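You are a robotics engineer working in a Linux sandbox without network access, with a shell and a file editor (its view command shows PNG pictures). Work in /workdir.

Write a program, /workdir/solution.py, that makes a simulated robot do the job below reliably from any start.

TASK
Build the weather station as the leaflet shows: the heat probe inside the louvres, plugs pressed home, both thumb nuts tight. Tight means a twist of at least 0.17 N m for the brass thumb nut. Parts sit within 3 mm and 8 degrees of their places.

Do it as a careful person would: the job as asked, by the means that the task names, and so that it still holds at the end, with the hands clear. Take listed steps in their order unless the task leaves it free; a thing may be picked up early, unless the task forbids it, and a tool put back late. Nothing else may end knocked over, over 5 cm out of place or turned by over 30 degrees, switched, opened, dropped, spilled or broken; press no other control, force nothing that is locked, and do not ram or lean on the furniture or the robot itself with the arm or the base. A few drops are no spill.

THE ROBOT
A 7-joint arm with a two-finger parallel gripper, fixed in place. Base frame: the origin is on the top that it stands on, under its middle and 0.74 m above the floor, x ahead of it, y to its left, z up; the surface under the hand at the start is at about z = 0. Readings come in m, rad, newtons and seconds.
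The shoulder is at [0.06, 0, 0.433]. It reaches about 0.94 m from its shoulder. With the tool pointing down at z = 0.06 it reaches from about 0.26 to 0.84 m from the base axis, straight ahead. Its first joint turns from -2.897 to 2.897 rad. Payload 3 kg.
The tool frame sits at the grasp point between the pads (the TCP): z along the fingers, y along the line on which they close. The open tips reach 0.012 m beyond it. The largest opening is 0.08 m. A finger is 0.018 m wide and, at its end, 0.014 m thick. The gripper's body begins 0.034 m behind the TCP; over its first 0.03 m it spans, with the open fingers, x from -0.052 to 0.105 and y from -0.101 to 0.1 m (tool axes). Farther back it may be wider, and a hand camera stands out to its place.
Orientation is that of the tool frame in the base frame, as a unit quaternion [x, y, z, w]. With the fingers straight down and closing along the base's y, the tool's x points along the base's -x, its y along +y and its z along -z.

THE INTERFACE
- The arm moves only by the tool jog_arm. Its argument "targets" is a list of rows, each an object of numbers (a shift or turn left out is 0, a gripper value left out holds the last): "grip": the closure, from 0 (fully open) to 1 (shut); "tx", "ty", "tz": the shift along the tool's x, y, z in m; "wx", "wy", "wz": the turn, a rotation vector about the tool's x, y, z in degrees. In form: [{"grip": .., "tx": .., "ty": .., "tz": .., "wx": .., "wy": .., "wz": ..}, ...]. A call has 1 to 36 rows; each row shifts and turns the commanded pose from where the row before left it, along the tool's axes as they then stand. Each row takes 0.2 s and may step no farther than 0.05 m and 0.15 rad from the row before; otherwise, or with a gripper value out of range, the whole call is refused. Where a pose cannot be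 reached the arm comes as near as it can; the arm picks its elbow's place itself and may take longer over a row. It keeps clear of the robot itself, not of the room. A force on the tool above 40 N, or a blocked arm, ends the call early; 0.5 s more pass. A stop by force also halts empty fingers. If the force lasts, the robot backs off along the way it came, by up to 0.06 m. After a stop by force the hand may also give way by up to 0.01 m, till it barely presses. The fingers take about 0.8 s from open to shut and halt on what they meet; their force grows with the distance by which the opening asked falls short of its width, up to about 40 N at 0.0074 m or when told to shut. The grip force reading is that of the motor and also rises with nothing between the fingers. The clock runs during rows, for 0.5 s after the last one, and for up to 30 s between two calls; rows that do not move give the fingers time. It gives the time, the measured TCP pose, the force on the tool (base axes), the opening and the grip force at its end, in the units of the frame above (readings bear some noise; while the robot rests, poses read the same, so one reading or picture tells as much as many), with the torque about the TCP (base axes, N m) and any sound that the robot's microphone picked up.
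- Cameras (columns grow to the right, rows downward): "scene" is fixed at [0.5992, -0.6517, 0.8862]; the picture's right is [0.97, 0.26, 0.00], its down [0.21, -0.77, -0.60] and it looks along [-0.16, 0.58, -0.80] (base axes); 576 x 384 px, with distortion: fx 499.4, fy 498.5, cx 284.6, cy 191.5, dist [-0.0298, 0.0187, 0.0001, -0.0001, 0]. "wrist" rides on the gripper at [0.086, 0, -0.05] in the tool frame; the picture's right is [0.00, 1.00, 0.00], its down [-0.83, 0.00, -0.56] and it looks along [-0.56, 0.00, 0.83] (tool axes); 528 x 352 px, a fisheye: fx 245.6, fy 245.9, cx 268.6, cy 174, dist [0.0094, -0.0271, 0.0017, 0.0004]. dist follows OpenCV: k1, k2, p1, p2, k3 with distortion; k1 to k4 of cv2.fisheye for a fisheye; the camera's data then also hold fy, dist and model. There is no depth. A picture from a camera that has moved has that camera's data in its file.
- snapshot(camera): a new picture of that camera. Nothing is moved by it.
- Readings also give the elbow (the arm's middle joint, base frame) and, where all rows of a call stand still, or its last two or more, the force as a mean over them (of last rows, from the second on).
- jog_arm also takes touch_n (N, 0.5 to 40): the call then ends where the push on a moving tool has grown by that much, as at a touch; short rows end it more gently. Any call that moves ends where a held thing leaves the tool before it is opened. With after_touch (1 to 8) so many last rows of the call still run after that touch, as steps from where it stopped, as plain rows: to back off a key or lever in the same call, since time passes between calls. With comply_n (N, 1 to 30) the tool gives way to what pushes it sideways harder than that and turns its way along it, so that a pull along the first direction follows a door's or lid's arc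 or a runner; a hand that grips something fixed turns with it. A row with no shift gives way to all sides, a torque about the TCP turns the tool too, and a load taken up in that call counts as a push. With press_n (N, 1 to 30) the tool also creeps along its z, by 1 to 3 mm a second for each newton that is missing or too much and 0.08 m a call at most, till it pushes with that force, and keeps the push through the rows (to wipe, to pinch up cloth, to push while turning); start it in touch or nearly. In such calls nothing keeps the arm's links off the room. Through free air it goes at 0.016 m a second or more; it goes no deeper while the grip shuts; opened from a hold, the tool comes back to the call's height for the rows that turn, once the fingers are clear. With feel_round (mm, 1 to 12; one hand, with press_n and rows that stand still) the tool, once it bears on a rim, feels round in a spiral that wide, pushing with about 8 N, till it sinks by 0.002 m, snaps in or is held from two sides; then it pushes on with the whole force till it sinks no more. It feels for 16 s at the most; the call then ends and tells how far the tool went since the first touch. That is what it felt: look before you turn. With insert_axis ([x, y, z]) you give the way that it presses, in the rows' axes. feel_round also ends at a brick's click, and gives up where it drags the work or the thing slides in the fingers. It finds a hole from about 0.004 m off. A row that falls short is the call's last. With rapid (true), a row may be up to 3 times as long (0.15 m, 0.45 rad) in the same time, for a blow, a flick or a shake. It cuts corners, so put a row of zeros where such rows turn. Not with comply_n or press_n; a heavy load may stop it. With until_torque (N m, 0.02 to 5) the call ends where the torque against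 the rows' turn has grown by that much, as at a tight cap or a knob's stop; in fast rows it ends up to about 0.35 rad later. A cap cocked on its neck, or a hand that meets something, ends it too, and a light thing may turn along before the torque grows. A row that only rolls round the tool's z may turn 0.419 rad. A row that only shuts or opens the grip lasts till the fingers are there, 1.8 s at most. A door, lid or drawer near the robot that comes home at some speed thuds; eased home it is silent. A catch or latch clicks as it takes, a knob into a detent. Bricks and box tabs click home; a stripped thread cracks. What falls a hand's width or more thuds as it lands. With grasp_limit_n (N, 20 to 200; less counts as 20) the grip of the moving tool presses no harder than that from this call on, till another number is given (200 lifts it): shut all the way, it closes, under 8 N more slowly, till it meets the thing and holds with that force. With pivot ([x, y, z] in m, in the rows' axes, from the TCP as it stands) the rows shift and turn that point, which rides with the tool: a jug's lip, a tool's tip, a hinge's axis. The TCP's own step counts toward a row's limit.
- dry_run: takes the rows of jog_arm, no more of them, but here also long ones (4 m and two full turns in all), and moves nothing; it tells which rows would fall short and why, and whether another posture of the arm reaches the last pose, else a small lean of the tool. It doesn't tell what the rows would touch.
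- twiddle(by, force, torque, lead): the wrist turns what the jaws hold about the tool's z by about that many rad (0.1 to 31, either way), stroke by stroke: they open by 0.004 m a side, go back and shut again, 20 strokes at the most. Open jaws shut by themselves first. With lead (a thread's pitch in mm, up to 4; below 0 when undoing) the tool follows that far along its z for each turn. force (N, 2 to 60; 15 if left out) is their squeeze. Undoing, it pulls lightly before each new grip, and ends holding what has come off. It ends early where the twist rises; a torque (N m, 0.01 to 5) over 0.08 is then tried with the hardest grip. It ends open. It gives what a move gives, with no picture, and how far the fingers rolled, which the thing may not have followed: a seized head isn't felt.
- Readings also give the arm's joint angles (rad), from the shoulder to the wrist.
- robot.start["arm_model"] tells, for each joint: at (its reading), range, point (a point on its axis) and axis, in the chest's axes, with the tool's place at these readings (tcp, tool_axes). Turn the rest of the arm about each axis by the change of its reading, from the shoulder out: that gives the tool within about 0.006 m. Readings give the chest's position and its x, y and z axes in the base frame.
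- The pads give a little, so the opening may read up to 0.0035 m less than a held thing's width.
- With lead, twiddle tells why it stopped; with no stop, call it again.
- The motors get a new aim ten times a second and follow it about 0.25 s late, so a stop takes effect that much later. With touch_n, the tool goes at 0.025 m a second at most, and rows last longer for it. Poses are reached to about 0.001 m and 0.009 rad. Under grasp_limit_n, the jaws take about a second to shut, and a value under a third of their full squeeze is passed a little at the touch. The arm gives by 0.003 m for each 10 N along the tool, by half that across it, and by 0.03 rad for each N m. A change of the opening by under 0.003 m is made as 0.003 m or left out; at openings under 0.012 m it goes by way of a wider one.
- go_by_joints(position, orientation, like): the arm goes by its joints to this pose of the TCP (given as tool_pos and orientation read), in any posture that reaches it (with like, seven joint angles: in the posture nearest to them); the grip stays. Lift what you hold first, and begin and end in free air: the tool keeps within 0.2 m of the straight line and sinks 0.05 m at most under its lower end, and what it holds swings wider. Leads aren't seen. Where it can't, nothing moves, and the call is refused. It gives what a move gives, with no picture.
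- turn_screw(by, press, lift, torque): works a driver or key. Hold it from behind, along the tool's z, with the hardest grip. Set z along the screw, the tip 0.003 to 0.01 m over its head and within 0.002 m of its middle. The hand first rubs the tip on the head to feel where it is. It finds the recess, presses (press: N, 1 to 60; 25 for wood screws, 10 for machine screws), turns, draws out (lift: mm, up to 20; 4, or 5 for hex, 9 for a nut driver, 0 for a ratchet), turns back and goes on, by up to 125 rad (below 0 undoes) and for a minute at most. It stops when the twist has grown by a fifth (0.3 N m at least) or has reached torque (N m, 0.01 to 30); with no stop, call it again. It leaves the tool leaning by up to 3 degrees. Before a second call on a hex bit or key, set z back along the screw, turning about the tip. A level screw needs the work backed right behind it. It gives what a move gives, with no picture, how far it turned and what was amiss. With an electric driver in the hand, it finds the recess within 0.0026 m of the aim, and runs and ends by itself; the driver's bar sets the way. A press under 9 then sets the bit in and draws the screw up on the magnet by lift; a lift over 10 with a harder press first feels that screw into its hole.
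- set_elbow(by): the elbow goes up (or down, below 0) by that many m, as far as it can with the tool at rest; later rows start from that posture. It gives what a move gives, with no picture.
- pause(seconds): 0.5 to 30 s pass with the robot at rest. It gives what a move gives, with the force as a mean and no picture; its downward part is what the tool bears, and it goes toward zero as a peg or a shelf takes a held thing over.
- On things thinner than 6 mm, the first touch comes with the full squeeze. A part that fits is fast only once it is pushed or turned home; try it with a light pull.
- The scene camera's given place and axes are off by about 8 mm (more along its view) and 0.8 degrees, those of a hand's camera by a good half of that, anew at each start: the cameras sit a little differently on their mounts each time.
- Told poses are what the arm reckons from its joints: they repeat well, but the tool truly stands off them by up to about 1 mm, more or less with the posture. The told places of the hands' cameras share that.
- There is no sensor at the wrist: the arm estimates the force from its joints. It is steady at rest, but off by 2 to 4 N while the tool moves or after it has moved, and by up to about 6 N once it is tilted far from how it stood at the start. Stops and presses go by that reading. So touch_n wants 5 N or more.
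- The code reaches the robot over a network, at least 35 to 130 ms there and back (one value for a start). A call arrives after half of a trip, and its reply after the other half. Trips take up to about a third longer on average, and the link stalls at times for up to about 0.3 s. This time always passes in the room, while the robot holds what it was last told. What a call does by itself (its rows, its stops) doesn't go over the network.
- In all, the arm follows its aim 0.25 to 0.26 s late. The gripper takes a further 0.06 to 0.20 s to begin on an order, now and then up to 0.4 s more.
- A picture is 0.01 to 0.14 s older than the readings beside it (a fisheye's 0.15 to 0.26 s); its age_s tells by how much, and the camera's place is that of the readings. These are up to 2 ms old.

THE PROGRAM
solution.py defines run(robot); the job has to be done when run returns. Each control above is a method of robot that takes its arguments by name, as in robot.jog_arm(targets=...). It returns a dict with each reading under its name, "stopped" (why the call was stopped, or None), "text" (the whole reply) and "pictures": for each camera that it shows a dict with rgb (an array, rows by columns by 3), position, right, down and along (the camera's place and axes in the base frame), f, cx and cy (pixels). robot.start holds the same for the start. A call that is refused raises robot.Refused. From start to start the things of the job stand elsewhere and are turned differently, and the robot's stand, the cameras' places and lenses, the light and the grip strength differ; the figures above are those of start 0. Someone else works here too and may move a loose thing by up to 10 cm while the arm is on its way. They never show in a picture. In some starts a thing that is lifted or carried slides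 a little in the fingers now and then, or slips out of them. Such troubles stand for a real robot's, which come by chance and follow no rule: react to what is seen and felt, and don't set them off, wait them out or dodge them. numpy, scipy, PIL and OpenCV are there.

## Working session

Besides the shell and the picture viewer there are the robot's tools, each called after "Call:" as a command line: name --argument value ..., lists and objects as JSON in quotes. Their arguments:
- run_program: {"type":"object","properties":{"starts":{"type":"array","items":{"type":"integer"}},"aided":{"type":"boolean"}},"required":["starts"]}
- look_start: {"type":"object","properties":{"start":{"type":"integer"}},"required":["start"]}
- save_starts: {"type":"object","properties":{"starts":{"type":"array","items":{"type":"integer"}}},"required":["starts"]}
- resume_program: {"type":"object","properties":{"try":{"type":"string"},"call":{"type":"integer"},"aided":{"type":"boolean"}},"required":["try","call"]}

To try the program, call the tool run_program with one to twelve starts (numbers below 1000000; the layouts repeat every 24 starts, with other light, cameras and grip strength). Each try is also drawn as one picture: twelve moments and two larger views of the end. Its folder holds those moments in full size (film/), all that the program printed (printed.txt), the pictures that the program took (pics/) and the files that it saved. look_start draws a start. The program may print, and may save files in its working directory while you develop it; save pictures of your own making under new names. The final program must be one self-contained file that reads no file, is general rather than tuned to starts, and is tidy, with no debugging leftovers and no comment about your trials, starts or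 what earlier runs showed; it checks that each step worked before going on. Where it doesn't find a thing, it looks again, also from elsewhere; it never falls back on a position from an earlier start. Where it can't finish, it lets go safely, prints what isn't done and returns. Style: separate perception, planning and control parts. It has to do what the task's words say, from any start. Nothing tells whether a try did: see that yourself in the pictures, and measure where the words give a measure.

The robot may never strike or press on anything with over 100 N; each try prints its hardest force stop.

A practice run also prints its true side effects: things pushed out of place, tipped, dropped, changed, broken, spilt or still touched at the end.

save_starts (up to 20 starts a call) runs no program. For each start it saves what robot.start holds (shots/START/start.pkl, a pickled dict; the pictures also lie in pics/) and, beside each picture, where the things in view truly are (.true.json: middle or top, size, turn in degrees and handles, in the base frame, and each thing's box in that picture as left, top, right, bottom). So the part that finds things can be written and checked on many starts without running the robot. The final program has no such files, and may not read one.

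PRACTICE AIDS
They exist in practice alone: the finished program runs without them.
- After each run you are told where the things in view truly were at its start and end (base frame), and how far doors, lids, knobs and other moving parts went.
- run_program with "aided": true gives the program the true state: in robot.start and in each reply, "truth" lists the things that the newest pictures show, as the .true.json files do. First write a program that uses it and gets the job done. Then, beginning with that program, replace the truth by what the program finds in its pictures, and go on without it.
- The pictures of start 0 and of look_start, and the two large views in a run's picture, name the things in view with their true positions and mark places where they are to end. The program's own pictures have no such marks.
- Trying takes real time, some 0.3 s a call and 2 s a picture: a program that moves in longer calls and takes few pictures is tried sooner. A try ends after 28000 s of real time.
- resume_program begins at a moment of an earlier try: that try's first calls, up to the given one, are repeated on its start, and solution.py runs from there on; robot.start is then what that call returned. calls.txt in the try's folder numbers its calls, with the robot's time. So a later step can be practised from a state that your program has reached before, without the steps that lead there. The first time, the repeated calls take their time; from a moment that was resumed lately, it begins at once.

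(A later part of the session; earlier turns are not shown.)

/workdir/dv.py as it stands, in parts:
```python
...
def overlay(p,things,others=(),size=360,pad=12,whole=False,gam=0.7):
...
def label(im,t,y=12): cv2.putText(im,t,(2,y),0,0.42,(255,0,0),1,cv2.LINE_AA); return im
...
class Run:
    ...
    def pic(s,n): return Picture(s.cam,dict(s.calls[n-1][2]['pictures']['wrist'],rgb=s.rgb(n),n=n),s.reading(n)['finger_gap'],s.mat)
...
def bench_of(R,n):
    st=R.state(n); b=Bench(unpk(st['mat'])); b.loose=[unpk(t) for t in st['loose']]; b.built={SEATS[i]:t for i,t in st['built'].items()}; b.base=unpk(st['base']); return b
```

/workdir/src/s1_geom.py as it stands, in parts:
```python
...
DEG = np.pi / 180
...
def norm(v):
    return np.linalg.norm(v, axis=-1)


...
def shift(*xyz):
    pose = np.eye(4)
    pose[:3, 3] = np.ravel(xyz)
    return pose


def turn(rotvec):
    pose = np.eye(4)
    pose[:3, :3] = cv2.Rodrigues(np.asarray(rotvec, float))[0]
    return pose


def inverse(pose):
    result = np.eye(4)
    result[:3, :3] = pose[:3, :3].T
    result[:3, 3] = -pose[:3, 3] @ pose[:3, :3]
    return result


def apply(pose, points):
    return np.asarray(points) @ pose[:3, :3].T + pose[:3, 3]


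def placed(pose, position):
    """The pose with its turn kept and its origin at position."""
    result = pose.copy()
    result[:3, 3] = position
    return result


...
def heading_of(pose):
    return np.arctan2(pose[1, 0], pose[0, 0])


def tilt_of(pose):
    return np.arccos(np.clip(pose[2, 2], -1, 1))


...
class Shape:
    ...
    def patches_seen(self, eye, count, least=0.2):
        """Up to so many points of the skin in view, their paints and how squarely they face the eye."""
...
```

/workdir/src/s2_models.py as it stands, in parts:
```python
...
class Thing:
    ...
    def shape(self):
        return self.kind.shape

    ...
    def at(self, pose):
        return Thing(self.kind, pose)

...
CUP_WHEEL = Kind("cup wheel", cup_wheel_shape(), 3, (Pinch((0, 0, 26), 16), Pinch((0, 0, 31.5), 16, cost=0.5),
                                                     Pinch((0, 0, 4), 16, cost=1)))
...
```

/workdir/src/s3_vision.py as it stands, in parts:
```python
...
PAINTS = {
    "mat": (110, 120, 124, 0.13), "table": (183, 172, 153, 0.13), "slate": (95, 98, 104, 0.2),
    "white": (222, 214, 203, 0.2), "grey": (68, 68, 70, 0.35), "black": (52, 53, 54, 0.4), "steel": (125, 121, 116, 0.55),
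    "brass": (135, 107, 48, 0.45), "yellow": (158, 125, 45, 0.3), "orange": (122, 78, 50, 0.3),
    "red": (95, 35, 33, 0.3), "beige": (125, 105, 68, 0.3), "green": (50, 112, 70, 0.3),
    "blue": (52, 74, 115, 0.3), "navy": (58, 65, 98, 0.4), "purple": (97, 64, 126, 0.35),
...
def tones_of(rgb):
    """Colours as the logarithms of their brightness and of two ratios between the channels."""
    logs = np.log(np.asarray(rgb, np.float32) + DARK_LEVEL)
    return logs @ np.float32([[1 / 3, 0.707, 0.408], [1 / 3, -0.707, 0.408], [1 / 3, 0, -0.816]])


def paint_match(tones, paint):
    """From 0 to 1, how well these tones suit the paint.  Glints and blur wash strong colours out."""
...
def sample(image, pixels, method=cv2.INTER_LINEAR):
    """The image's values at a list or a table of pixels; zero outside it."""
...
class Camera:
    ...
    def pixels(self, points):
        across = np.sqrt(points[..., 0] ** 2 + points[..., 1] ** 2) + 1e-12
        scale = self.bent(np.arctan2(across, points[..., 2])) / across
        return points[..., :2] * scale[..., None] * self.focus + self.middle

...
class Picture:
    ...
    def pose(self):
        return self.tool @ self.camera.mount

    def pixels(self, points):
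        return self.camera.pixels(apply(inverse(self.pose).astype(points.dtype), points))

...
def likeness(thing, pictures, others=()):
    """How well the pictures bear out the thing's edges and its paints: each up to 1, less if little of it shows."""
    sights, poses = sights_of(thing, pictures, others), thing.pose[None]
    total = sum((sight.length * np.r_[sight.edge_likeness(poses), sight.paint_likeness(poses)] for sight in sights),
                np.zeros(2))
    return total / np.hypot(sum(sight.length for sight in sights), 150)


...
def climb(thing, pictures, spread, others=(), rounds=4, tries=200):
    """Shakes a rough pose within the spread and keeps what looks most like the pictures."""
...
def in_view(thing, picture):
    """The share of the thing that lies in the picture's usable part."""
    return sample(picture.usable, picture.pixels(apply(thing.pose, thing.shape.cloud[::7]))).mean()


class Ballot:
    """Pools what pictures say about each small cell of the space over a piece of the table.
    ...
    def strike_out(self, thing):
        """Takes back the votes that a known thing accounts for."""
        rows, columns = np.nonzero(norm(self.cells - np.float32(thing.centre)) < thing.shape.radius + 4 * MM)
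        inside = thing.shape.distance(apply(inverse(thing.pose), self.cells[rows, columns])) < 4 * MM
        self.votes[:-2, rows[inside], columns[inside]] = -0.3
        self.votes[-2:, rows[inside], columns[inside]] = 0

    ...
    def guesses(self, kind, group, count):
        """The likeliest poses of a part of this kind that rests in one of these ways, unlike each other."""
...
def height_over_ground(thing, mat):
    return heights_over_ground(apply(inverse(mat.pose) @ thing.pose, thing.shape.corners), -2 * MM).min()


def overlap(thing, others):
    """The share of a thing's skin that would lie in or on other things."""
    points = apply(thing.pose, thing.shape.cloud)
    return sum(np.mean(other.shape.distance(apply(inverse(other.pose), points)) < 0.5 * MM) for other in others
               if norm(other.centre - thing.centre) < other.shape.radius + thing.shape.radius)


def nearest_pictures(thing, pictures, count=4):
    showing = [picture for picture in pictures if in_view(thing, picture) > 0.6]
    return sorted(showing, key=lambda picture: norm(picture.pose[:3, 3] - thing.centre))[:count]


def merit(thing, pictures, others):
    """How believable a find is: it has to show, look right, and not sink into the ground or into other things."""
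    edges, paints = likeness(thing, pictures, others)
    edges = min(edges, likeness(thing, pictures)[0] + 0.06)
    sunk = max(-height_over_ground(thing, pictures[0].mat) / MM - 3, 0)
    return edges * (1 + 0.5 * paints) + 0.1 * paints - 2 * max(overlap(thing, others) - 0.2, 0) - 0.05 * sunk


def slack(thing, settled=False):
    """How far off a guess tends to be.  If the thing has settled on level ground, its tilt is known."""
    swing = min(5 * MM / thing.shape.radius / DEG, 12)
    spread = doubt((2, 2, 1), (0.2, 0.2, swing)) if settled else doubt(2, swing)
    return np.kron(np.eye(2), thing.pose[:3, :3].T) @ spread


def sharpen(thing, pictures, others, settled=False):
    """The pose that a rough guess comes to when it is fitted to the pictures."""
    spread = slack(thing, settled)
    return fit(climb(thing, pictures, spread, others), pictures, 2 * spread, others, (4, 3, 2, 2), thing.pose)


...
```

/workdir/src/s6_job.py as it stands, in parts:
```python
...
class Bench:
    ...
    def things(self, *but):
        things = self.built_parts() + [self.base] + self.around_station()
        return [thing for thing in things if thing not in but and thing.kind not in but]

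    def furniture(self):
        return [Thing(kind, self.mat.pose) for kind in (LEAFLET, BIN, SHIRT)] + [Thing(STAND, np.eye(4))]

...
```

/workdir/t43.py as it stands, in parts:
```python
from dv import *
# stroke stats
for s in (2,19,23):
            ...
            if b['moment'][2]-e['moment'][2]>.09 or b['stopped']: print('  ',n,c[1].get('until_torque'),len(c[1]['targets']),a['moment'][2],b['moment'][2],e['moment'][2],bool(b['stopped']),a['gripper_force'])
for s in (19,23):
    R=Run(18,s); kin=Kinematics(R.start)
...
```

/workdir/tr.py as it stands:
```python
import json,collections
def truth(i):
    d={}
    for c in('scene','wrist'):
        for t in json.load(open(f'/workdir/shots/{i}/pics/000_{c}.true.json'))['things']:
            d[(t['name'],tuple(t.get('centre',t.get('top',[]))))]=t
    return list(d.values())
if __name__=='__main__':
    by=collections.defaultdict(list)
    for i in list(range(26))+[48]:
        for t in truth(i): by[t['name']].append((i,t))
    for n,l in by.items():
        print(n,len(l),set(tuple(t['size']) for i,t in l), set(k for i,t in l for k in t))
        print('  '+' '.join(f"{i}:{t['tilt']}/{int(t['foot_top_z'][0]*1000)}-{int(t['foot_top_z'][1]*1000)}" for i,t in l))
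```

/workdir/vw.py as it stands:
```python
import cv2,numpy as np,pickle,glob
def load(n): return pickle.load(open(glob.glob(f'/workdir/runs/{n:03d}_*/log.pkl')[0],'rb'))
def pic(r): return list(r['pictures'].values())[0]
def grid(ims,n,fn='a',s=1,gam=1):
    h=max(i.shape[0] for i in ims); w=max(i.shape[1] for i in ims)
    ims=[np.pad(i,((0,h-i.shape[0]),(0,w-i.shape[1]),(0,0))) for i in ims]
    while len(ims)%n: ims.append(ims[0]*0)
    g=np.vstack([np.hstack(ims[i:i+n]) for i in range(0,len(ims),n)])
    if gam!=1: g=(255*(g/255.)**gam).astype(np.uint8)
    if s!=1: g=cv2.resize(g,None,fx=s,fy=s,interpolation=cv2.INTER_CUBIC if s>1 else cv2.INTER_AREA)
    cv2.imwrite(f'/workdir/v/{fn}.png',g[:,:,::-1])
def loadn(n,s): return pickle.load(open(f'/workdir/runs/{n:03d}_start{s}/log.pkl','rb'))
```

```bash
cd /workdir && ls -d runs/016* runs/015*; for d in runs/016*; do ls $d | tr '\n' ' '; tail -32 $d/log.txt | cut -c1-230; done; python - <<'EOF'
s=open('t43.py').read(); a=s.index('# stroke stats'); b=s.index('for s in (19,23)'); exec(s[:a]+s[b:])
EOF
```

```text
runs/015_start1
runs/015_start2
runs/015_start4
runs/015_start7
runs/016_start2
calls.txt film film.png log.txt pics printed.txt solution.py 4 13.1 M [0.29, 0.16, 0.18, 0.15] Fz 6.0  
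5 9.9 M [0.23, 0.13, 0.07, 0.19] Fz 5.7  
   [('roof', -1.0), (' nut', 39.0)]
6 7.2 M [0.37, 0.3, 0.21, 0.22] Fz 5.3  
7 4.4 M [0.35, 0.32, 0.26, 0.25] Fz 4.4  
   [('roof', -1.0), (' nut', 38.0)]
8 1.4 M [0.35, 0.19, 0.23, 0.29] Fz 3.5  
9 -1.6 M [0.28, 0.17, 0.16, 0.21] Fz 1.2  
   [('roof', -1.0), (' nut', 36.0)]
10 -4.6 M [0.51, 0.29, 0.33, 0.33] Fz 3.3  
11 -7.9 M [0.33, 0.28, 0.22, 0.24] Fz 3.1  
   [('roof', -1.0), (' nut', 33.0)]
12 -10.8 M [0.47, 0.3, 0.3, 0.27] Fz 3.6  
13 -13.7 M [0.23, 0.2, 0.13, 0.13] Fz 4.5  
   [('roof', -1.0), (' nut', 33.0)]
open -14.1 M [0.04, 0.05, 0.06, 0.04] Fz 0.3  
back 28.2 M [0.14, 0.13, 0.1, 0.13] Fz -0.5  
shut 27.8 M [0.12, 0.16, 0.16, 0.16] Fz -0.3  
press 27.7 M [0.11, 0.1, 0.11, 0.09] Fz 16.1  
   [('roof', -1.0), (' nut', 33.0)]
0 26.5 M [0.15, 0.11, 0.11, 0.12] Fz 14.8  
   [('roof', -1.0), (' nut', 33.0)]
1 23.7 M [0.16, 0.15, 0.17, 0.15] Fz 12.3  
   [('roof', -1.0), (' nut', 33.0)]
2 19.0 M [0.33, 0.33, 0.32, 0.31] Fz 10.6  
   [('roof', -1.0), (' nut', 33.0)]
3 12.2 M [0.41, 0.28, 0.28, 0.34] Fz 9.4  
   [('roof', -1.0), (' nut', 32.0)]
4 2.7 M [0.21, 0.22, 0.11, 0.0] Fz 9.5  
   [('roof', -1.0), (' nut', 31.0)]
open 2.4 M [0.12, 0.1, 0.1, 0.1] Fz -0.7  
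   [('roof', -1.0), (' nut', 31.0)]
19 30 8 3.3 [0.1  0.11 0.09 0.12 0.17 0.21 0.26] [0.14 0.18 0.21 0.25 0.28 0.32 0.35] best 3.6 30 0.115
19 500 8 3.3 [0.1  0.1  0.09 0.12 0.16 0.21 0.26] [0.14 0.18 0.21 0.25 0.28 0.32 0.35] best 3.6 30 0.114
19 9999 14 3.3 [0.08 0.05 0.02 0.06 0.12 0.17 0.22] [0.14 0.18 0.21 0.25 0.28 0.32 0.35] best 3.6 30 0.041
23 30 50 1.6 [0.12 0.1  0.12 0.16 0.2  0.25 0.27] [0.18 0.21 0.25 0.29 0.32 0.36 0.39] best 4.4 20 0.131
23 500 52 1.6 [0.12 0.1  0.12 0.16 0.2  0.25 0.27] [0.18 0.21 0.25 0.29 0.32 0.36 0.39] best 4.4 20 0.131
23 9999 92 1.5 [0.07 0.03 0.05 0.1  0.16 0.21 0.26] [0.18 0.21 0.25 0.29 0.32 0.36 0.39] best 3.1 30 0.06
```

```bash
cd /workdir && sed -n '/^class Ballot/,/^def refine/p' src/s3_vision.py; grep -n "search cup\|find.*cup" runs/018_start17/log.txt | cut -c1-200; cat > t44.py <<'EOF'
from dv import *
R=Run(18,17); c=np.array([0.776,-0.085,0.016]); ims=[]
print([u for u in R.start['truth'] if u['name']=='cup wheel'], apply(inverse(R.mat.pose),c))
P=sorted([R.pic(n) for n in R.shots if n<86],key=lambda p:norm(p.pose[:3,3]-c))
t=Thing(CUP_WHEEL,shift(c-[0,0,.016])@turn(Z*60*DEG))
for p in [p for p in P if in_view(t,p)][:8]: ims.append(label(overlay(p,[t],size=300,pad=18),f"{p.data['n']} {likeness(t,[p])[0]:.2f}"))
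grid(ims,4)
EOF
python t44.py
```

```text
class Ballot:
    """Pools what pictures say about each small cell of the space over a piece of the table.

    A cell keeps its paint or its edge only if the pictures agree about it, which they do on real
    surfaces.  Stencils of a part that are slid through the cells then tell where it may lie.
    """
    CELL = np.array([3, 3, 7]) * MM
    CHANNELS = [paint for paint in PAINTS if paint not in ("mat", "table")] + ["edge along", "edge aslant"]

    def __init__(self, pictures, frame, half_size, lifts=1, floor=0):
        self.pictures, self.lifts = pictures, lifts
        self.frame = frame @ shift(-half_size[0], -half_size[1], MAT_TOP)
        self.counts = np.r_[np.int32(2 * np.asarray(half_size) / self.CELL[:2]), 9 + lifts]
        indices = np.indices(self.counts).reshape(3, self.counts[0], -1).transpose(1, 2, 0)
        self.cells = np.float32(apply(self.frame, indices * self.CELL))
        on_mat = apply(np.float32(inverse(pictures[0].mat.pose)), self.cells)
        self.cells[..., 2] += on_mat[..., 2] - heights_over_ground(on_mat, 0) - MAT_TOP + floor
        self.votes = np.zeros((len(self.CHANNELS),) + self.cells.shape[:2], np.float32)
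        self.votes[:-2], total = -0.1, 0.1
        for picture in pictures:
            pixels = picture.pixels(self.cells)
            weight = np.minimum(0.25 / norm(self.cells - np.float32(picture.pose[:3, 3])), 1.3) ** 3
            for votes, paint in zip(self.votes, self.CHANNELS[:-2]):
                votes += weight * sample(picture.paint_map(paint), pixels)
            edges = sample(picture.soft_edge_map, pixels)
            x, y = (way.reshape(pixels.shape) for way in np.gradient(pixels.reshape(*self.counts, 2), axis=(0, 1)))
            for votes, (way, cross) in zip(self.votes[-2:], ((x, y), (x + y, x - y))):
                votes += weight * np.einsum("ijk,ijk->ij", edges, doubled(way) - doubled(cross)) / 2
            total = total + weight * sample(picture.usable, pixels)
        self.votes /= total

    def strike_out(self, thing):
        """Takes back the votes that a known thing accounts for."""
        rows, columns = np.nonzero(norm(self.cells - np.float32(thing.centre)) < thing.shape.radius + 4 * MM)
        inside = thing.shape.distance(apply(inverse(thing.pose), self.cells[rows, columns])) < 4 * MM
        self.votes[:-2, rows[inside], columns[inside]] = -0.3
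        self.votes[-2:, rows[inside], columns[inside]] = 0

    @classmethod
    @lru_cache(maxsize=100)
    def stencils(cls, kind, group, number):
        """For each heading of a part that rests in this way: its pose, and cells, channels and weights to look at."""
        shape, lying = kind.shape, kind.rests[group][number]
        foot = apply(lying, shape.corners)[:, 2].min() + 2 * MM
        lying = shift(-apply(lying, shape.centre) * [1, 1, 0] - Z * foot) @ lying
        eye = apply(inverse(lying), [0.01, 0.02, 50])
        skin, paints, facing = shape.patches_seen(eye, 160, least=-0.1)
        marks, spans, _ = shape.marks_seen(eye)
        lengths = np.cumsum(norm(spans @ lying[:2, :3].T))
        chosen = np.searchsorted(lengths, np.linspace(0, lengths[-1], 70, endpoint=False))
        names, which, counts = np.unique(paints, return_inverse=True, return_counts=True)
        channels = np.r_[np.array([cls.CHANNELS.index(name) for name in names])[which],
                         len(cls.CHANNELS) - np.repeat([2, 1], len(chosen))]
        colourful = norm(tones_of([PAINTS[name][:3] for name in names])[:, 1:]) > 0.2
        shares = ((1 + 2 * colourful) / np.sqrt(counts))[which] * (0.4 + facing)
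        sweep = 2 * np.pi / (kind.symmetry if abs(lying[2, 2]) > 0.999 else 1)
        stencils = []
        for heading in np.linspace(0, sweep, int(sweep * shape.radius / (4 * MM)) + 1, endpoint=False):
            pose = turn(Z * heading) @ lying
            cells = np.int32(np.round(apply(pose, np.vstack([skin, marks[chosen], marks[chosen]])) / cls.CELL))
            ways = doubled(spans[chosen] @ pose[:2, :3].T).T.ravel()
            weights = np.float32(np.r_[0.6 * shares / shares.sum(), 2 * ways / len(chosen)])
            stencils.append((pose, cells, channels, weights))
        return stencils

    def offsets(self, cells, channels):
        across, along, layers = self.counts
        return ((channels * across + cells[:, 0]) * along + cells[:, 1]) * layers + np.clip(cells[:, 2], 0, 9)

    def tally(self, spots, offsets, weights):
        return np.concatenate([self.votes.take(spots[first:first + 2000, None] + offsets, mode="clip") @ weights
                               for first in range(0, len(spots), 2000)])

    def guesses(self, kind, group, count):
        """The likeliest poses of a part of this kind that rests in one of these ways, unlike each other."""
        rim = int(0.8 * kind.shape.radius / self.CELL[0])
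        spots = np.arange(self.counts.prod()).reshape(self.counts)[rim:-rim, rim:-rim, :self.lifts].ravel()
        rests = [self.stencils(kind, group, number) for number in range(len(kind.rests[group]))]

        def best_of(spots, scores, quota):
            """The order of the scores, with no more than the quota from any one patch of the table."""
            row, column, _ = np.unravel_index(spots, self.counts)
            patches = row // 16 * 1000 + column // 16
            order = np.lexsort((-scores, patches))
            order = order[np.arange(len(order)) - np.searchsorted(patches[order], patches[order]) < quota]
            return order[np.argsort(-scores[order])]

        def likeliest(spots, stencils, keep):
            _, cells, channels, weights = map(np.concatenate, zip(*stencils))
            few = np.random.default_rng(0).permutation(len(cells))[:300]
            scores = self.tally(spots, self.offsets(cells[few], channels[few]), weights[few])
            return spots[best_of(spots, scores, keep // 20)[:keep]]

        if not rests:
            return []
        spots, entries, guesses = likeliest(spots, sum(rests, []), 4000), [], []
        for stencils in rests:
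            likely = likeliest(spots, stencils, 1200)
            for pose, cells, channels, weights in stencils:
                scores = self.tally(likely, self.offsets(cells, channels), weights)
                entries += [(scores[k], likely[k], pose) for k in best_of(likely, scores, 2)[:8]]
        scores, spots, poses = map(np.array, zip(*entries))
        for k in best_of(spots, scores, 12)[:150]:
            pose = placed(self.frame, self.cells.reshape(-1, 3)[spots[k]]) @ poses[k]
            rivals = [guess for guess in guesses if norm(guess.centre - apply(pose, kind.shape.centre)) < 50 * MM]
            if len(rivals) < 3 and all(rival.off(pose) > 9 * MM + 0.1 * kind.shape.radius for rival in rivals):
                guesses.append(Thing(kind, pose))
                if len(guesses) == count:
                    break
        return guesses


def heights_over_ground(points, overhang):
    """For points in the mat's frame, with the mat taken to be so much larger."""
    x, y = np.abs(points[..., 0]), np.abs(points[..., 1])
    return points[..., 2] - MAT_TOP * (np.maximum(x - MAT_SIZE[0] / 2, y - MAT_SIZE[1] / 2) < overhang)


def height_over_ground(thing, mat):
    return heights_over_ground(apply(inverse(mat.pose) @ thing.pose, thing.shape.corners), -2 * MM).min()


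def overlap(thing, others):
    """The share of a thing's skin that would lie in or on other things."""
    points = apply(thing.pose, thing.shape.cloud)
    return sum(np.mean(other.shape.distance(apply(inverse(other.pose), points)) < 0.5 * MM) for other in others
               if norm(other.centre - thing.centre) < other.shape.radius + thing.shape.radius)


def nearest_pictures(thing, pictures, count=4):
    showing = [picture for picture in pictures if in_view(thing, picture) > 0.6]
    return sorted(showing, key=lambda picture: norm(picture.pose[:3, 3] - thing.centre))[:count]


def merit(thing, pictures, others):
    """How believable a find is: it has to show, look right, and not sink into the ground or into other things."""
    edges, paints = likeness(thing, pictures, others)
    edges = min(edges, likeness(thing, pictures)[0] + 0.06)
    sunk = max(-height_over_ground(thing, pictures[0].mat) / MM - 3, 0)
    return edges * (1 + 0.5 * paints) + 0.1 * paints - 2 * max(overlap(thing, others) - 0.2, 0) - 0.05 * sunk


def slack(thing, settled=False):
    """How far off a guess tends to be.  If the thing has settled on level ground, its tilt is known."""
    swing = min(5 * MM / thing.shape.radius / DEG, 12)
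    spread = doubt((2, 2, 1), (0.2, 0.2, swing)) if settled else doubt(2, swing)
    return np.kron(np.eye(2), thing.pose[:3, :3].T) @ spread


def sharpen(thing, pictures, others, settled=False):
    """The pose that a rough guess comes to when it is fitted to the pictures."""
    spread = slack(thing, settled)
    return fit(climb(thing, pictures, spread, others), pictures, 2 * spread, others, (4, 3, 2, 2), thing.pose)


def refine(thing, pictures, others):
6:26 46s find 0.66 cup wheel 0.16 T d=[-298.2 0.1 3.4] yaw 45.5 tilt 180/7
9:26 46s find 0.50 cup wheel 0.16 T d=[-298.2 0.1 3.4] yaw 45.5 tilt 180/7
11:32 91s search cup wheel [0.48 -0.08 0.] 0.26 0.11 [0.57 -0.02 0.07] T d=[-209. 67.5 54.5] yaw 14.8 tilt 70/7
12:38 107s search cup wheel [0.46 -0.17 -0.] 0.26 0.20 [0.56 -0.02 0.07] T d=[-218.5 69.4 50.6] yaw -8.4 tilt 107/7
13:44 122s search cup wheel [0.63 0. -0.] 0.26 0.07 [0.54 0.04 0.03] T d=[-234.4 125.1 12.9] yaw 16.6 tilt 19/7
14:50 139s search cup wheel [0.27 0.01 -0.] 0.26 0.14 [0.52 0.01 0.07] T d=[-259.4 98.3 58.9] yaw 3.4 tilt 57/7
15:56 153s search cup wheel [0.45 0.19 -0.] 0.26 0.15 [0.44 -0.05 0.07] T d=[-340.8 33.2 50.1] yaw -24.3 tilt 41/7
16:62 171s search cup wheel [0.64 -0.36 -0.] 0.26 0.18 [0.64 -0.23 0.04] T d=[-137.4 -140.2 28.] yaw 58.0 tilt 98/7
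17:68 186s search cup wheel [0.28 -0.35 -0.] 0.26 0.03 [0.39 -0.21 0.04] T d=[-389.9 -128.2 29.] yaw -26.2 tilt 40/7
18:74 201s search cup wheel [0.82 -0.18 -0.] 0.26 0.06 [0.69 -0.29 0.07] T d=[-86.3 -209. 54.3] yaw 31.3 tilt 105/7
19:80 216s search cup wheel [0.46 -0.53 -0.] 0.26 0.10 [0.6 -0.42 0.06] T d=[-175.4 -333.5 39.9] yaw -17.9 tilt 85/7
20:86 234s search cup wheel [0.27 0.37 -0.] 0.26 0.17 [0.26 0.12 0.04] T d=[-515.5 209. 21.9] yaw 24.7 tilt 44/7
265:560 1202s find 0.66 cup wheel 0.54 T d=[1.4 0. -0.3] yaw -0.9 tilt 7/7
266:560 1202s find 0.50 cup wheel 0.54 T d=[1.4 0. -0.3] yaw -0.9 tilt 7/7
[{'name': 'cup wheel', 'centre': [0.776, -0.085, 0.016], 'size': [0.06, 0.067, 0.032], 'yaw': 60.0, 'tilt': 7, 'foot_top_z': [-0.004, 0.035]}] [0.28 0.18 0.02]
```

View /workdir/v/a.png

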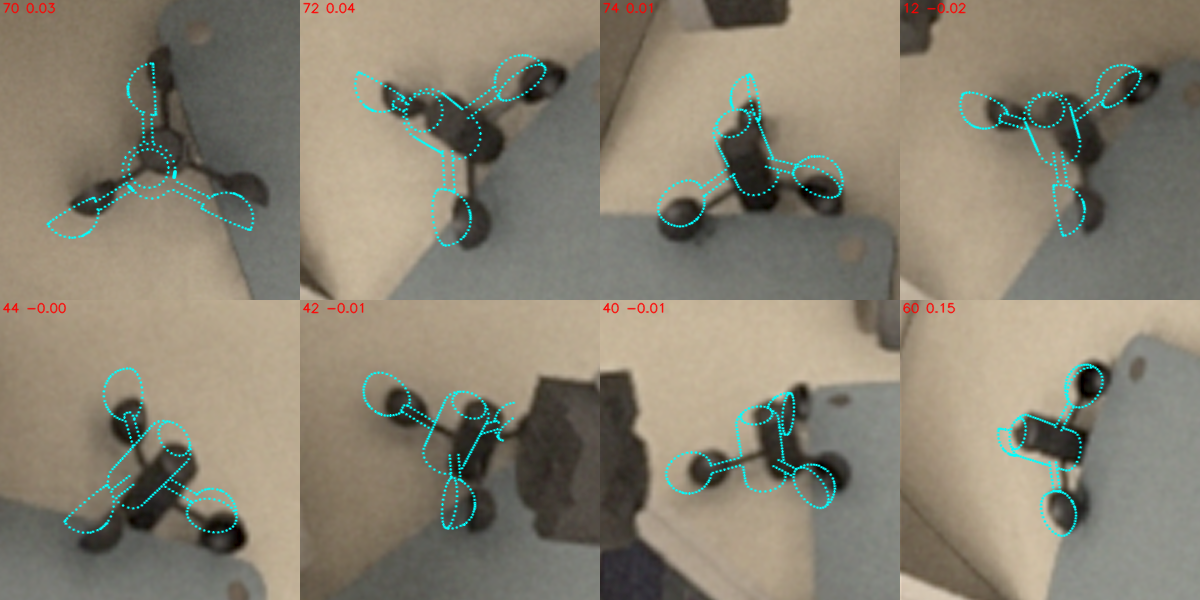

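```bash
cd /workdir && cat > t44.py <<'EOF'
from dv import *
R=Run(18,17); c=np.array([0.776,-0.085,0.016]); b=bench_of(R,90)
print([(t.kind.name,round(norm(t.centre-c),3)) for t in b.loose if norm(t.centre-c)<.22])
P=[R.pic(n) for n in (70,72,74)]
B=Ballot(P,placed(b.mat.pose,[.82,-.18,0]),[.17+.04]*2,lifts=4)
for t in b.things()+b.furniture(): B.strike_out(t)
for g in B.guesses(CUP_WHEEL,'upright',6):
    pics=nearest_pictures(g,P); h=height_over_ground(g,b.mat); print(((g.centre-c)*1000).round(),round(heading_of(g.pose)/DEG),h,len(pics),overlap(g,b.things()))
    g.pose[2,3]-=h*(h<.006)
    if norm(g.centre-c)<.03:
        k=climb(g,pics,slack(g,True),b.things(),rounds=2,tries=100); s=sharpen(k,pics,b.things(),True); u=sharpen(s,pics,b.things()); v=sharpen(u,pics,b.things()); w=sharpen(g,pics,b.things())
        print('   ',[(round(merit(x,pics,b.things()),2),round(tilt_of(x.pose)/DEG)) for x in (g,k,s,u,v,w)],likeness(v,pics),height_over_ground(v,b.mat))
for g in B.guesses(CUP_WHEEL,'leaning',6): print(((g.centre-c)*1000).round(),end='')
EOF
python t44.py
```

```text
[('cross arm', np.float64(0.214)), ('solar panel', np.float64(0.205)), ('logger board', np.float64(0.196)), ('wind vane', np.float64(0.198))]
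[-113. -129.   25.] -20 0.019144757821810993 3 0.0030257186081694403
[-153.  -76.   25.] -40 0.019144757821810993 2 0.0
[-132. -106.   11.] 30 0.005144757389677318 2 0.0892586989409985
[-147. -138.   11.] -5 0.005144757389677318 2 0.10287443267776097
[-187.  -76.   25.] -10 0.019144757821810993 2 0.0
[  91. -154.   -2.] -20 -0.0018552428263895176 3 0
[-115. -131.   16.][-124. -123.   18.][-121. -133.   18.][-164.  -74.   37.][-187.  -76.   37.][-189.  -78.   37.]
```

```bash
cd /workdir && sed -n '/^def paint_match/,/^def blurred/p;/^class Picture/,/^def balance_colours/p' src/s3_vision.py; cat >> t44.py <<'EOF'
print()
V=B.votes.reshape(-1,*B.counts); k=B.CHANNELS.index('black')
ims=[np.uint8(np.clip(V[k,:,:,z]*128+128,0,255)) for z in (1,3)]+[np.uint8(np.clip(np.hypot(V[-1,:,:,2],V[-2,:,:,2])*400,0,255))]
cv2.imwrite('v/a.png',cv2.resize(np.hstack(ims),None,fx=2,fy=2))
print(apply(inverse(B.frame),c)/B.CELL*2, apply(inverse(b.mat.pose),c).round(3).tolist())
EOF
python t44.py | tail -1
```

```text
def paint_match(tones, paint):
    """From 0 to 1, how well these tones suit the paint.  Glints and blur wash strong colours out."""
    *rgb, spread = PAINTS[paint]
    tone = tones_of(rgb)
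    strength, (a, b) = norm(tone[1:]), unit(tone[1:])
    grain = 0.04 * spread + 1 / np.exp(tone[0])
    sigmas = np.array([spread, np.hypot(grain, min(spread, 0.3) * strength), np.hypot(grain, 0.07 * strength)])
    scaled = (tones - tone) @ np.float32(np.array([[1, 0, 0], [0, a, -b], [0, b, a]]) / sigmas)
    return np.exp(-scaled[..., 0] ** 2 / 2) / (1 + (scaled[..., 1] ** 2 + scaled[..., 2] ** 2) / 7) ** 3


def blurred(image, sigma):
class Picture:
    """One picture and the maps of colours and edges that are drawn from it."""

    def __init__(self, camera, data, gap, mat=None, held=None):
        self.camera, self.data, self.rgb, self.gap, self.mat = camera, data, data["rgb"], gap, mat
        self.tool = camera.told_pose(data) @ inverse(camera.told_mount)
        self.load = [held.at(self.tool @ held.pose)] if held else []
        self.paint_maps = {}

    def renewed(self, mat):
        """The picture as it is read with the camera's latest data and with the mat in this place."""
        return Picture(self.camera, self.data, self.gap, mat)

    def in_hand(self):
        """The picture in the tool's frame, where the fingers and what they hold stand still."""
        picture = self.renewed(self.mat.at(inverse(self.tool) @ self.mat.pose))
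        picture.tool, picture.usable = np.eye(4), self.camera.field
        return picture

    @property
    def pose(self):
        return self.tool @ self.camera.mount

    def pixels(self, points):
        return self.camera.pixels(apply(inverse(self.pose).astype(points.dtype), points))

    def covered(self, shape, pose):
        """A mask of the pixels that a shape in this pose fills."""
        view, rays = inverse(pose) @ self.pose, self.camera.rays[1::3, 1::3]
        hidden = shape.hides(view[:3, 3], apply(view, 2 * rays.reshape(-1, 3)))
        return cv2.resize(np.uint8(hidden).reshape(rays.shape[:2]), tuple(self.camera.size)) > 0

    @cached_property
    def usable(self):
        """1 where the picture shows the room, 0 on the robot and outside the lens's circle."""
        hand = Shape(hand_shape(round(self.gap / MM)).solids[:7])
        robot = self.covered(STAND.shape, np.eye(4)) | self.covered(hand, self.tool)
        return self.camera.field * cv2.erode(np.uint8(~robot), np.ones((7, 7)))

    @cached_property
    def sharp(self):
        return blurred(self.rgb, 0.6)

    @cached_property
    def grain(self):
        """The usual step between neighbouring pixels where there is no edge."""
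        return max(np.median(norm(self.sharp[:, 1:] - self.sharp[:, :-1])[self.usable[:, 1:] > 0]), 1.0)

    @cached_property
    def edge_map(self):
        """The doubled direction of the edge at each pixel, as long as the edge is distinct."""
        smooth = blurred(self.rgb, 0.9)
        right, down = (cv2.Sobel(smooth, -1, *order, scale=1 / 8) for order in ((1, 0), (0, 1)))
        rr, rd, dd = (np.einsum("ijk,ijk->ij", a, b) for a, b in ((right, right), (right, down), (down, down)))
        scale = np.maximum(rr + dd, 0.5 * cv2.dilate(rr + dd, np.ones((3, 3)))) + 6 + self.grain ** 2
        return np.stack([dd - rr, -2 * rd], -1) * (self.usable / scale)[..., None]

    @cached_property
    def soft_edge_map(self):
        return blurred(self.edge_map, 1.6)

    def grounds(self):
        """Masks of where the mat and the table would show if nothing lay on them."""
        pose = np.float32(inverse(self.mat.pose) @ self.pose)
        rays = self.camera.rays @ pose[:3, :3].T
        spots = pose[:2, 3] + rays[..., :2] * ((pose[2, 3] - MAT_TOP / 2) / np.maximum(-rays[..., 2:], 1e-3))
        outside = np.maximum(np.abs(spots[..., 0]) - MAT_SIZE[0] / 2, np.abs(spots[..., 1]) - MAT_SIZE[1] / 2)
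        in_front = (spots[..., 1] < 0) & (np.abs(spots[..., 0]) < MAT_SIZE[0] / 2) & (outside < 0.2)
        return {"mat": outside < 6 * MM, "table": outside > -6 * MM, "open table": (outside > 0) & in_front}

    @cached_property
    def tones(self):
        """The tones with the colour cast and the broad shadows taken out."""
        tones = tones_of(blurred(self.rgb, 1.0) * self.camera.gains)
        grounds = self.grounds()
        on_mat, on_table = (grounds[name][::4, ::4] for name in ("mat", "open table"))
        excess = tones[::4, ::4] - np.where(on_mat[..., None], *tones_of([PAINTS["mat"][:3], PAINTS["table"][:3]]))
        plain = np.exp(-(norm(excess[..., 1:]) / 0.03) ** 2) * self.usable[::4, ::4] * (0.2 + (on_mat | on_table))
        light = np.sum(plain * excess[..., 0]) / (plain.sum() + 1e-6)
        for sigma, tolerance in ((12, 0.6), (6, 0.3), (4, 0.2)):
            weight = plain * np.exp(-((excess[..., 0] - light) / tolerance) ** 2)
            light = light + blurred(weight * (excess[..., 0] - light), sigma) / (blurred(weight, sigma) + 0.02)
        darkest, brightest = tones_of([PAINTS["black"][:3], PAINTS["white"][:3]])[:, 0] + [-0.2, 0.1]
        tones[..., 0] = np.clip(tones[..., 0] - cv2.resize(np.float32(light), tuple(self.camera.size)), darkest, brightest)
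        return tones

    @cached_property
    def ground_match(self):
        grounds = self.grounds()
        return np.maximum(*(paint_match(self.tones, name) * grounds[name] for name in ("mat", "table")))

    def paint_map(self, paint):
        """From 1 where a pixel surely shows this paint to -1 where it surely does not."""
        if paint not in self.paint_maps:
            match = paint_match(self.tones, paint)
            self.paint_maps[paint] = (2.1 * match / (match + 2 * self.ground_match + 0.05) - 1) * self.usable
        return self.paint_maps[paint]


def balance_colours(picture):
[ 74.52 164.16   2.86] [0.283, 0.178, 0.016]
```

View /workdir/v/a.png

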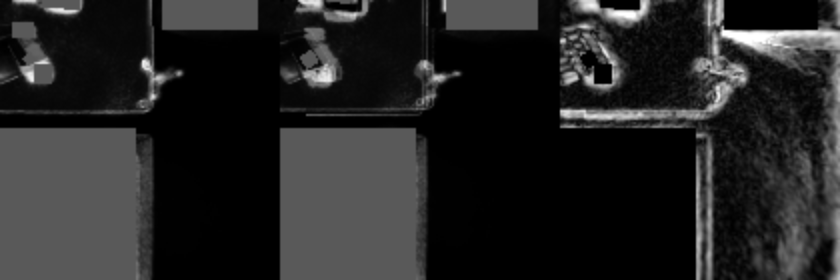

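```bash
cd /workdir && sed -n 5,25p src/s3_vision.py; cat > t44.py <<'EOF'
from dv import *
R=Run(18,17); b=bench_of(R,90); c=np.array([0.776,-0.085,0.016])
P=[R.pic(n) for n in (70,72,74,12)]
t=Thing(CUP_WHEEL,shift(c-[0,0,.016])@turn(Z*60*DEG)); t=t.at(shift(c-t.centre)@t.pose)
for _ in range(2): t=sharpen(t,P,[])
print(merit(t,P,[]),likeness(t,P),tones_of(PAINTS['black'][:3]),tones_of(PAINTS['table'][:3]),tones_of(PAINTS['mat'][:3]))
for p in P:
    sk=t.shape.patches_seen(apply(inverse(t.pose),p.pose[:3,3]),160)[0]; v=sample(p.tones,p.pixels(apply(t.pose,sk))); print(np.percentile(v,[20,50,80],axis=0).T.round(2).tolist(),np.percentile(paint_match(v,'black'),[20,50,80]))
EOF
python t44.py; cat t5.py t6.py | cut -c1-200
```

```text
# ======================================================================================

# Each paint's colour in even, white light, and how widely its brightness varies (as a logarithm).
PAINTS = {
    "mat": (110, 120, 124, 0.13), "table": (183, 172, 153, 0.13), "slate": (95, 98, 104, 0.2),
    "white": (222, 214, 203, 0.2), "grey": (68, 68, 70, 0.35), "black": (52, 53, 54, 0.4), "steel": (125, 121, 116, 0.55),
    "brass": (135, 107, 48, 0.45), "yellow": (158, 125, 45, 0.3), "orange": (122, 78, 50, 0.3),
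    "red": (95, 35, 33, 0.3), "beige": (125, 105, 68, 0.3), "green": (50, 112, 70, 0.3),
    "blue": (52, 74, 115, 0.3), "navy": (58, 65, 98, 0.4), "purple": (97, 64, 126, 0.35),
}
DARK_LEVEL = 12.0
EDGE_BIAS = 0.25
SURE, BELIEVABLE = 0.66, 0.5


def tones_of(rgb):
    """Colours as the logarithms of their brightness and of two ratios between the channels."""
    logs = np.log(np.asarray(rgb, np.float32) + DARK_LEVEL)
    return logs @ np.float32([[1 / 3, 0.707, 0.408], [1 / 3, -0.707, 0.408], [1 / 3, 0, -0.816]])


0.6310130765962938 [ 0.64 -0.03] [ 4.17 -0.01 -0.02] [5.2  0.04 0.11] [ 4.87 -0.06 -0.06]
[[4.11, 4.31, 4.46], [0.02, 0.04, 0.05], [0.04, 0.1, 0.12]] [0.01 0.03 0.22]
[[3.97, 4.12, 4.4], [0.01, 0.03, 0.05], [0.03, 0.08, 0.11]] [0.01 0.06 0.32]
[[3.97, 4.04, 4.4], [0.02, 0.04, 0.06], [0.05, 0.1, 0.13]] [0.01 0.02 0.13]
[[3.98, 4.21, 4.47], [0.02, 0.04, 0.05], [0.05, 0.09, 0.12]] [0.01 0.03 0.18]
from srch import *
import dv
C=pickle.load(open('cal.pkl','rb'))
def one(s):
    d,mat,P=setup(s); cam=P[0].camera; cam.mount=C[s][0]; mat=mat.at(C[s][1]@inverse(BASE_ON_MAT)); P=[p.renewed(mat) for p in P]; balance_colours(P[0])
    job=Job.__new__(Job); job.bench=Bench(mat); out=[]; t0=time.time(); cur=[None]
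    def vt(t): cur[0]=t; return t
    def lg(_,least,name,score,t):
        c=[u for u in d['T'] if t and NAMES.get(u['name']) is t.kind]; bad=not t or t.kind not in (SOLAR,AERIAL)
        if c:
            u=min(c,key=lambda u:norm(t.centre-u['centre'])); bad=norm(t.centre-u['centre'])>(.003 if t.kind is not CUP_WHEEL else .018) or abs(tilt_of(t.pose)/DEG-u['tilt'])>6
        out.append(f"{name.split()[-1][:4]} {score:.2f}"+(f" <{against(t,d['T']) if t else ''}>" if bad else ''))
    dv.log=lg; dv.vs_truth=vt
    job.search(Ballot(P,mat.pose@shift(0,-0.07,0),(0.48,0.37)))
    print(s,round(time.time()-t0),'MISSING',[k.name for k in job.bench.missing()],re.sub(' +',' ',', '.join(o for o in out if '<' in o or float(o.split()[1])<0.75)),flush=True)
    return s,[pk(t) for t in job.bench.loose]
if __name__=='__main__':
    from multiprocessing import Pool
    pickle.dump(dict(Pool(2).map(one,list(map(int,sys.argv[1:])) or D,1)),open('found.pkl','wb'))
from srch import *
C=pickle.load(open('cal.pkl','rb')); ims=[]
def ready(s):
    d,mat,P=setup(s); cam=P[0].camera; cam.mount=C[s][0]; mat=mat.at(C[s][1]@inverse(BASE_ON_MAT)); P=[p.renewed(mat) for p in P]; balance_colours(P[0]); return d,mat,P
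if __name__=='__main__':
  Fd=pickle.load(open('found.pkl','rb'))
  for s,k in ((5,CUP_WHEEL),(21,CUP_WHEEL),(17,LOGGER),(22,LOGGER),(7,LOUVRE)):
    d,mat,P=ready(s)
    for u in d['T']:
        if NAMES[u['name']] is k and all(norm(unpk(f).centre-u['centre'])>.02 for f in Fd[s]):
            t=tthing(u); pp=nearest_pictures(t,P,5); print(s,k.name,apply(inverse(mat.pose),t.centre),len(pp),[round(float(norm(p.pose[:3,3]-t.centre)),2) for p in pp],merit(t,pp,[]) if pp else 0)
            row=[overlay(p,[t],size=180,pad=15) for p in pp]; ims+=row+[np.zeros((180,180,3),np.uint8)]*(5-len(row))
  grid(ims,5)
```

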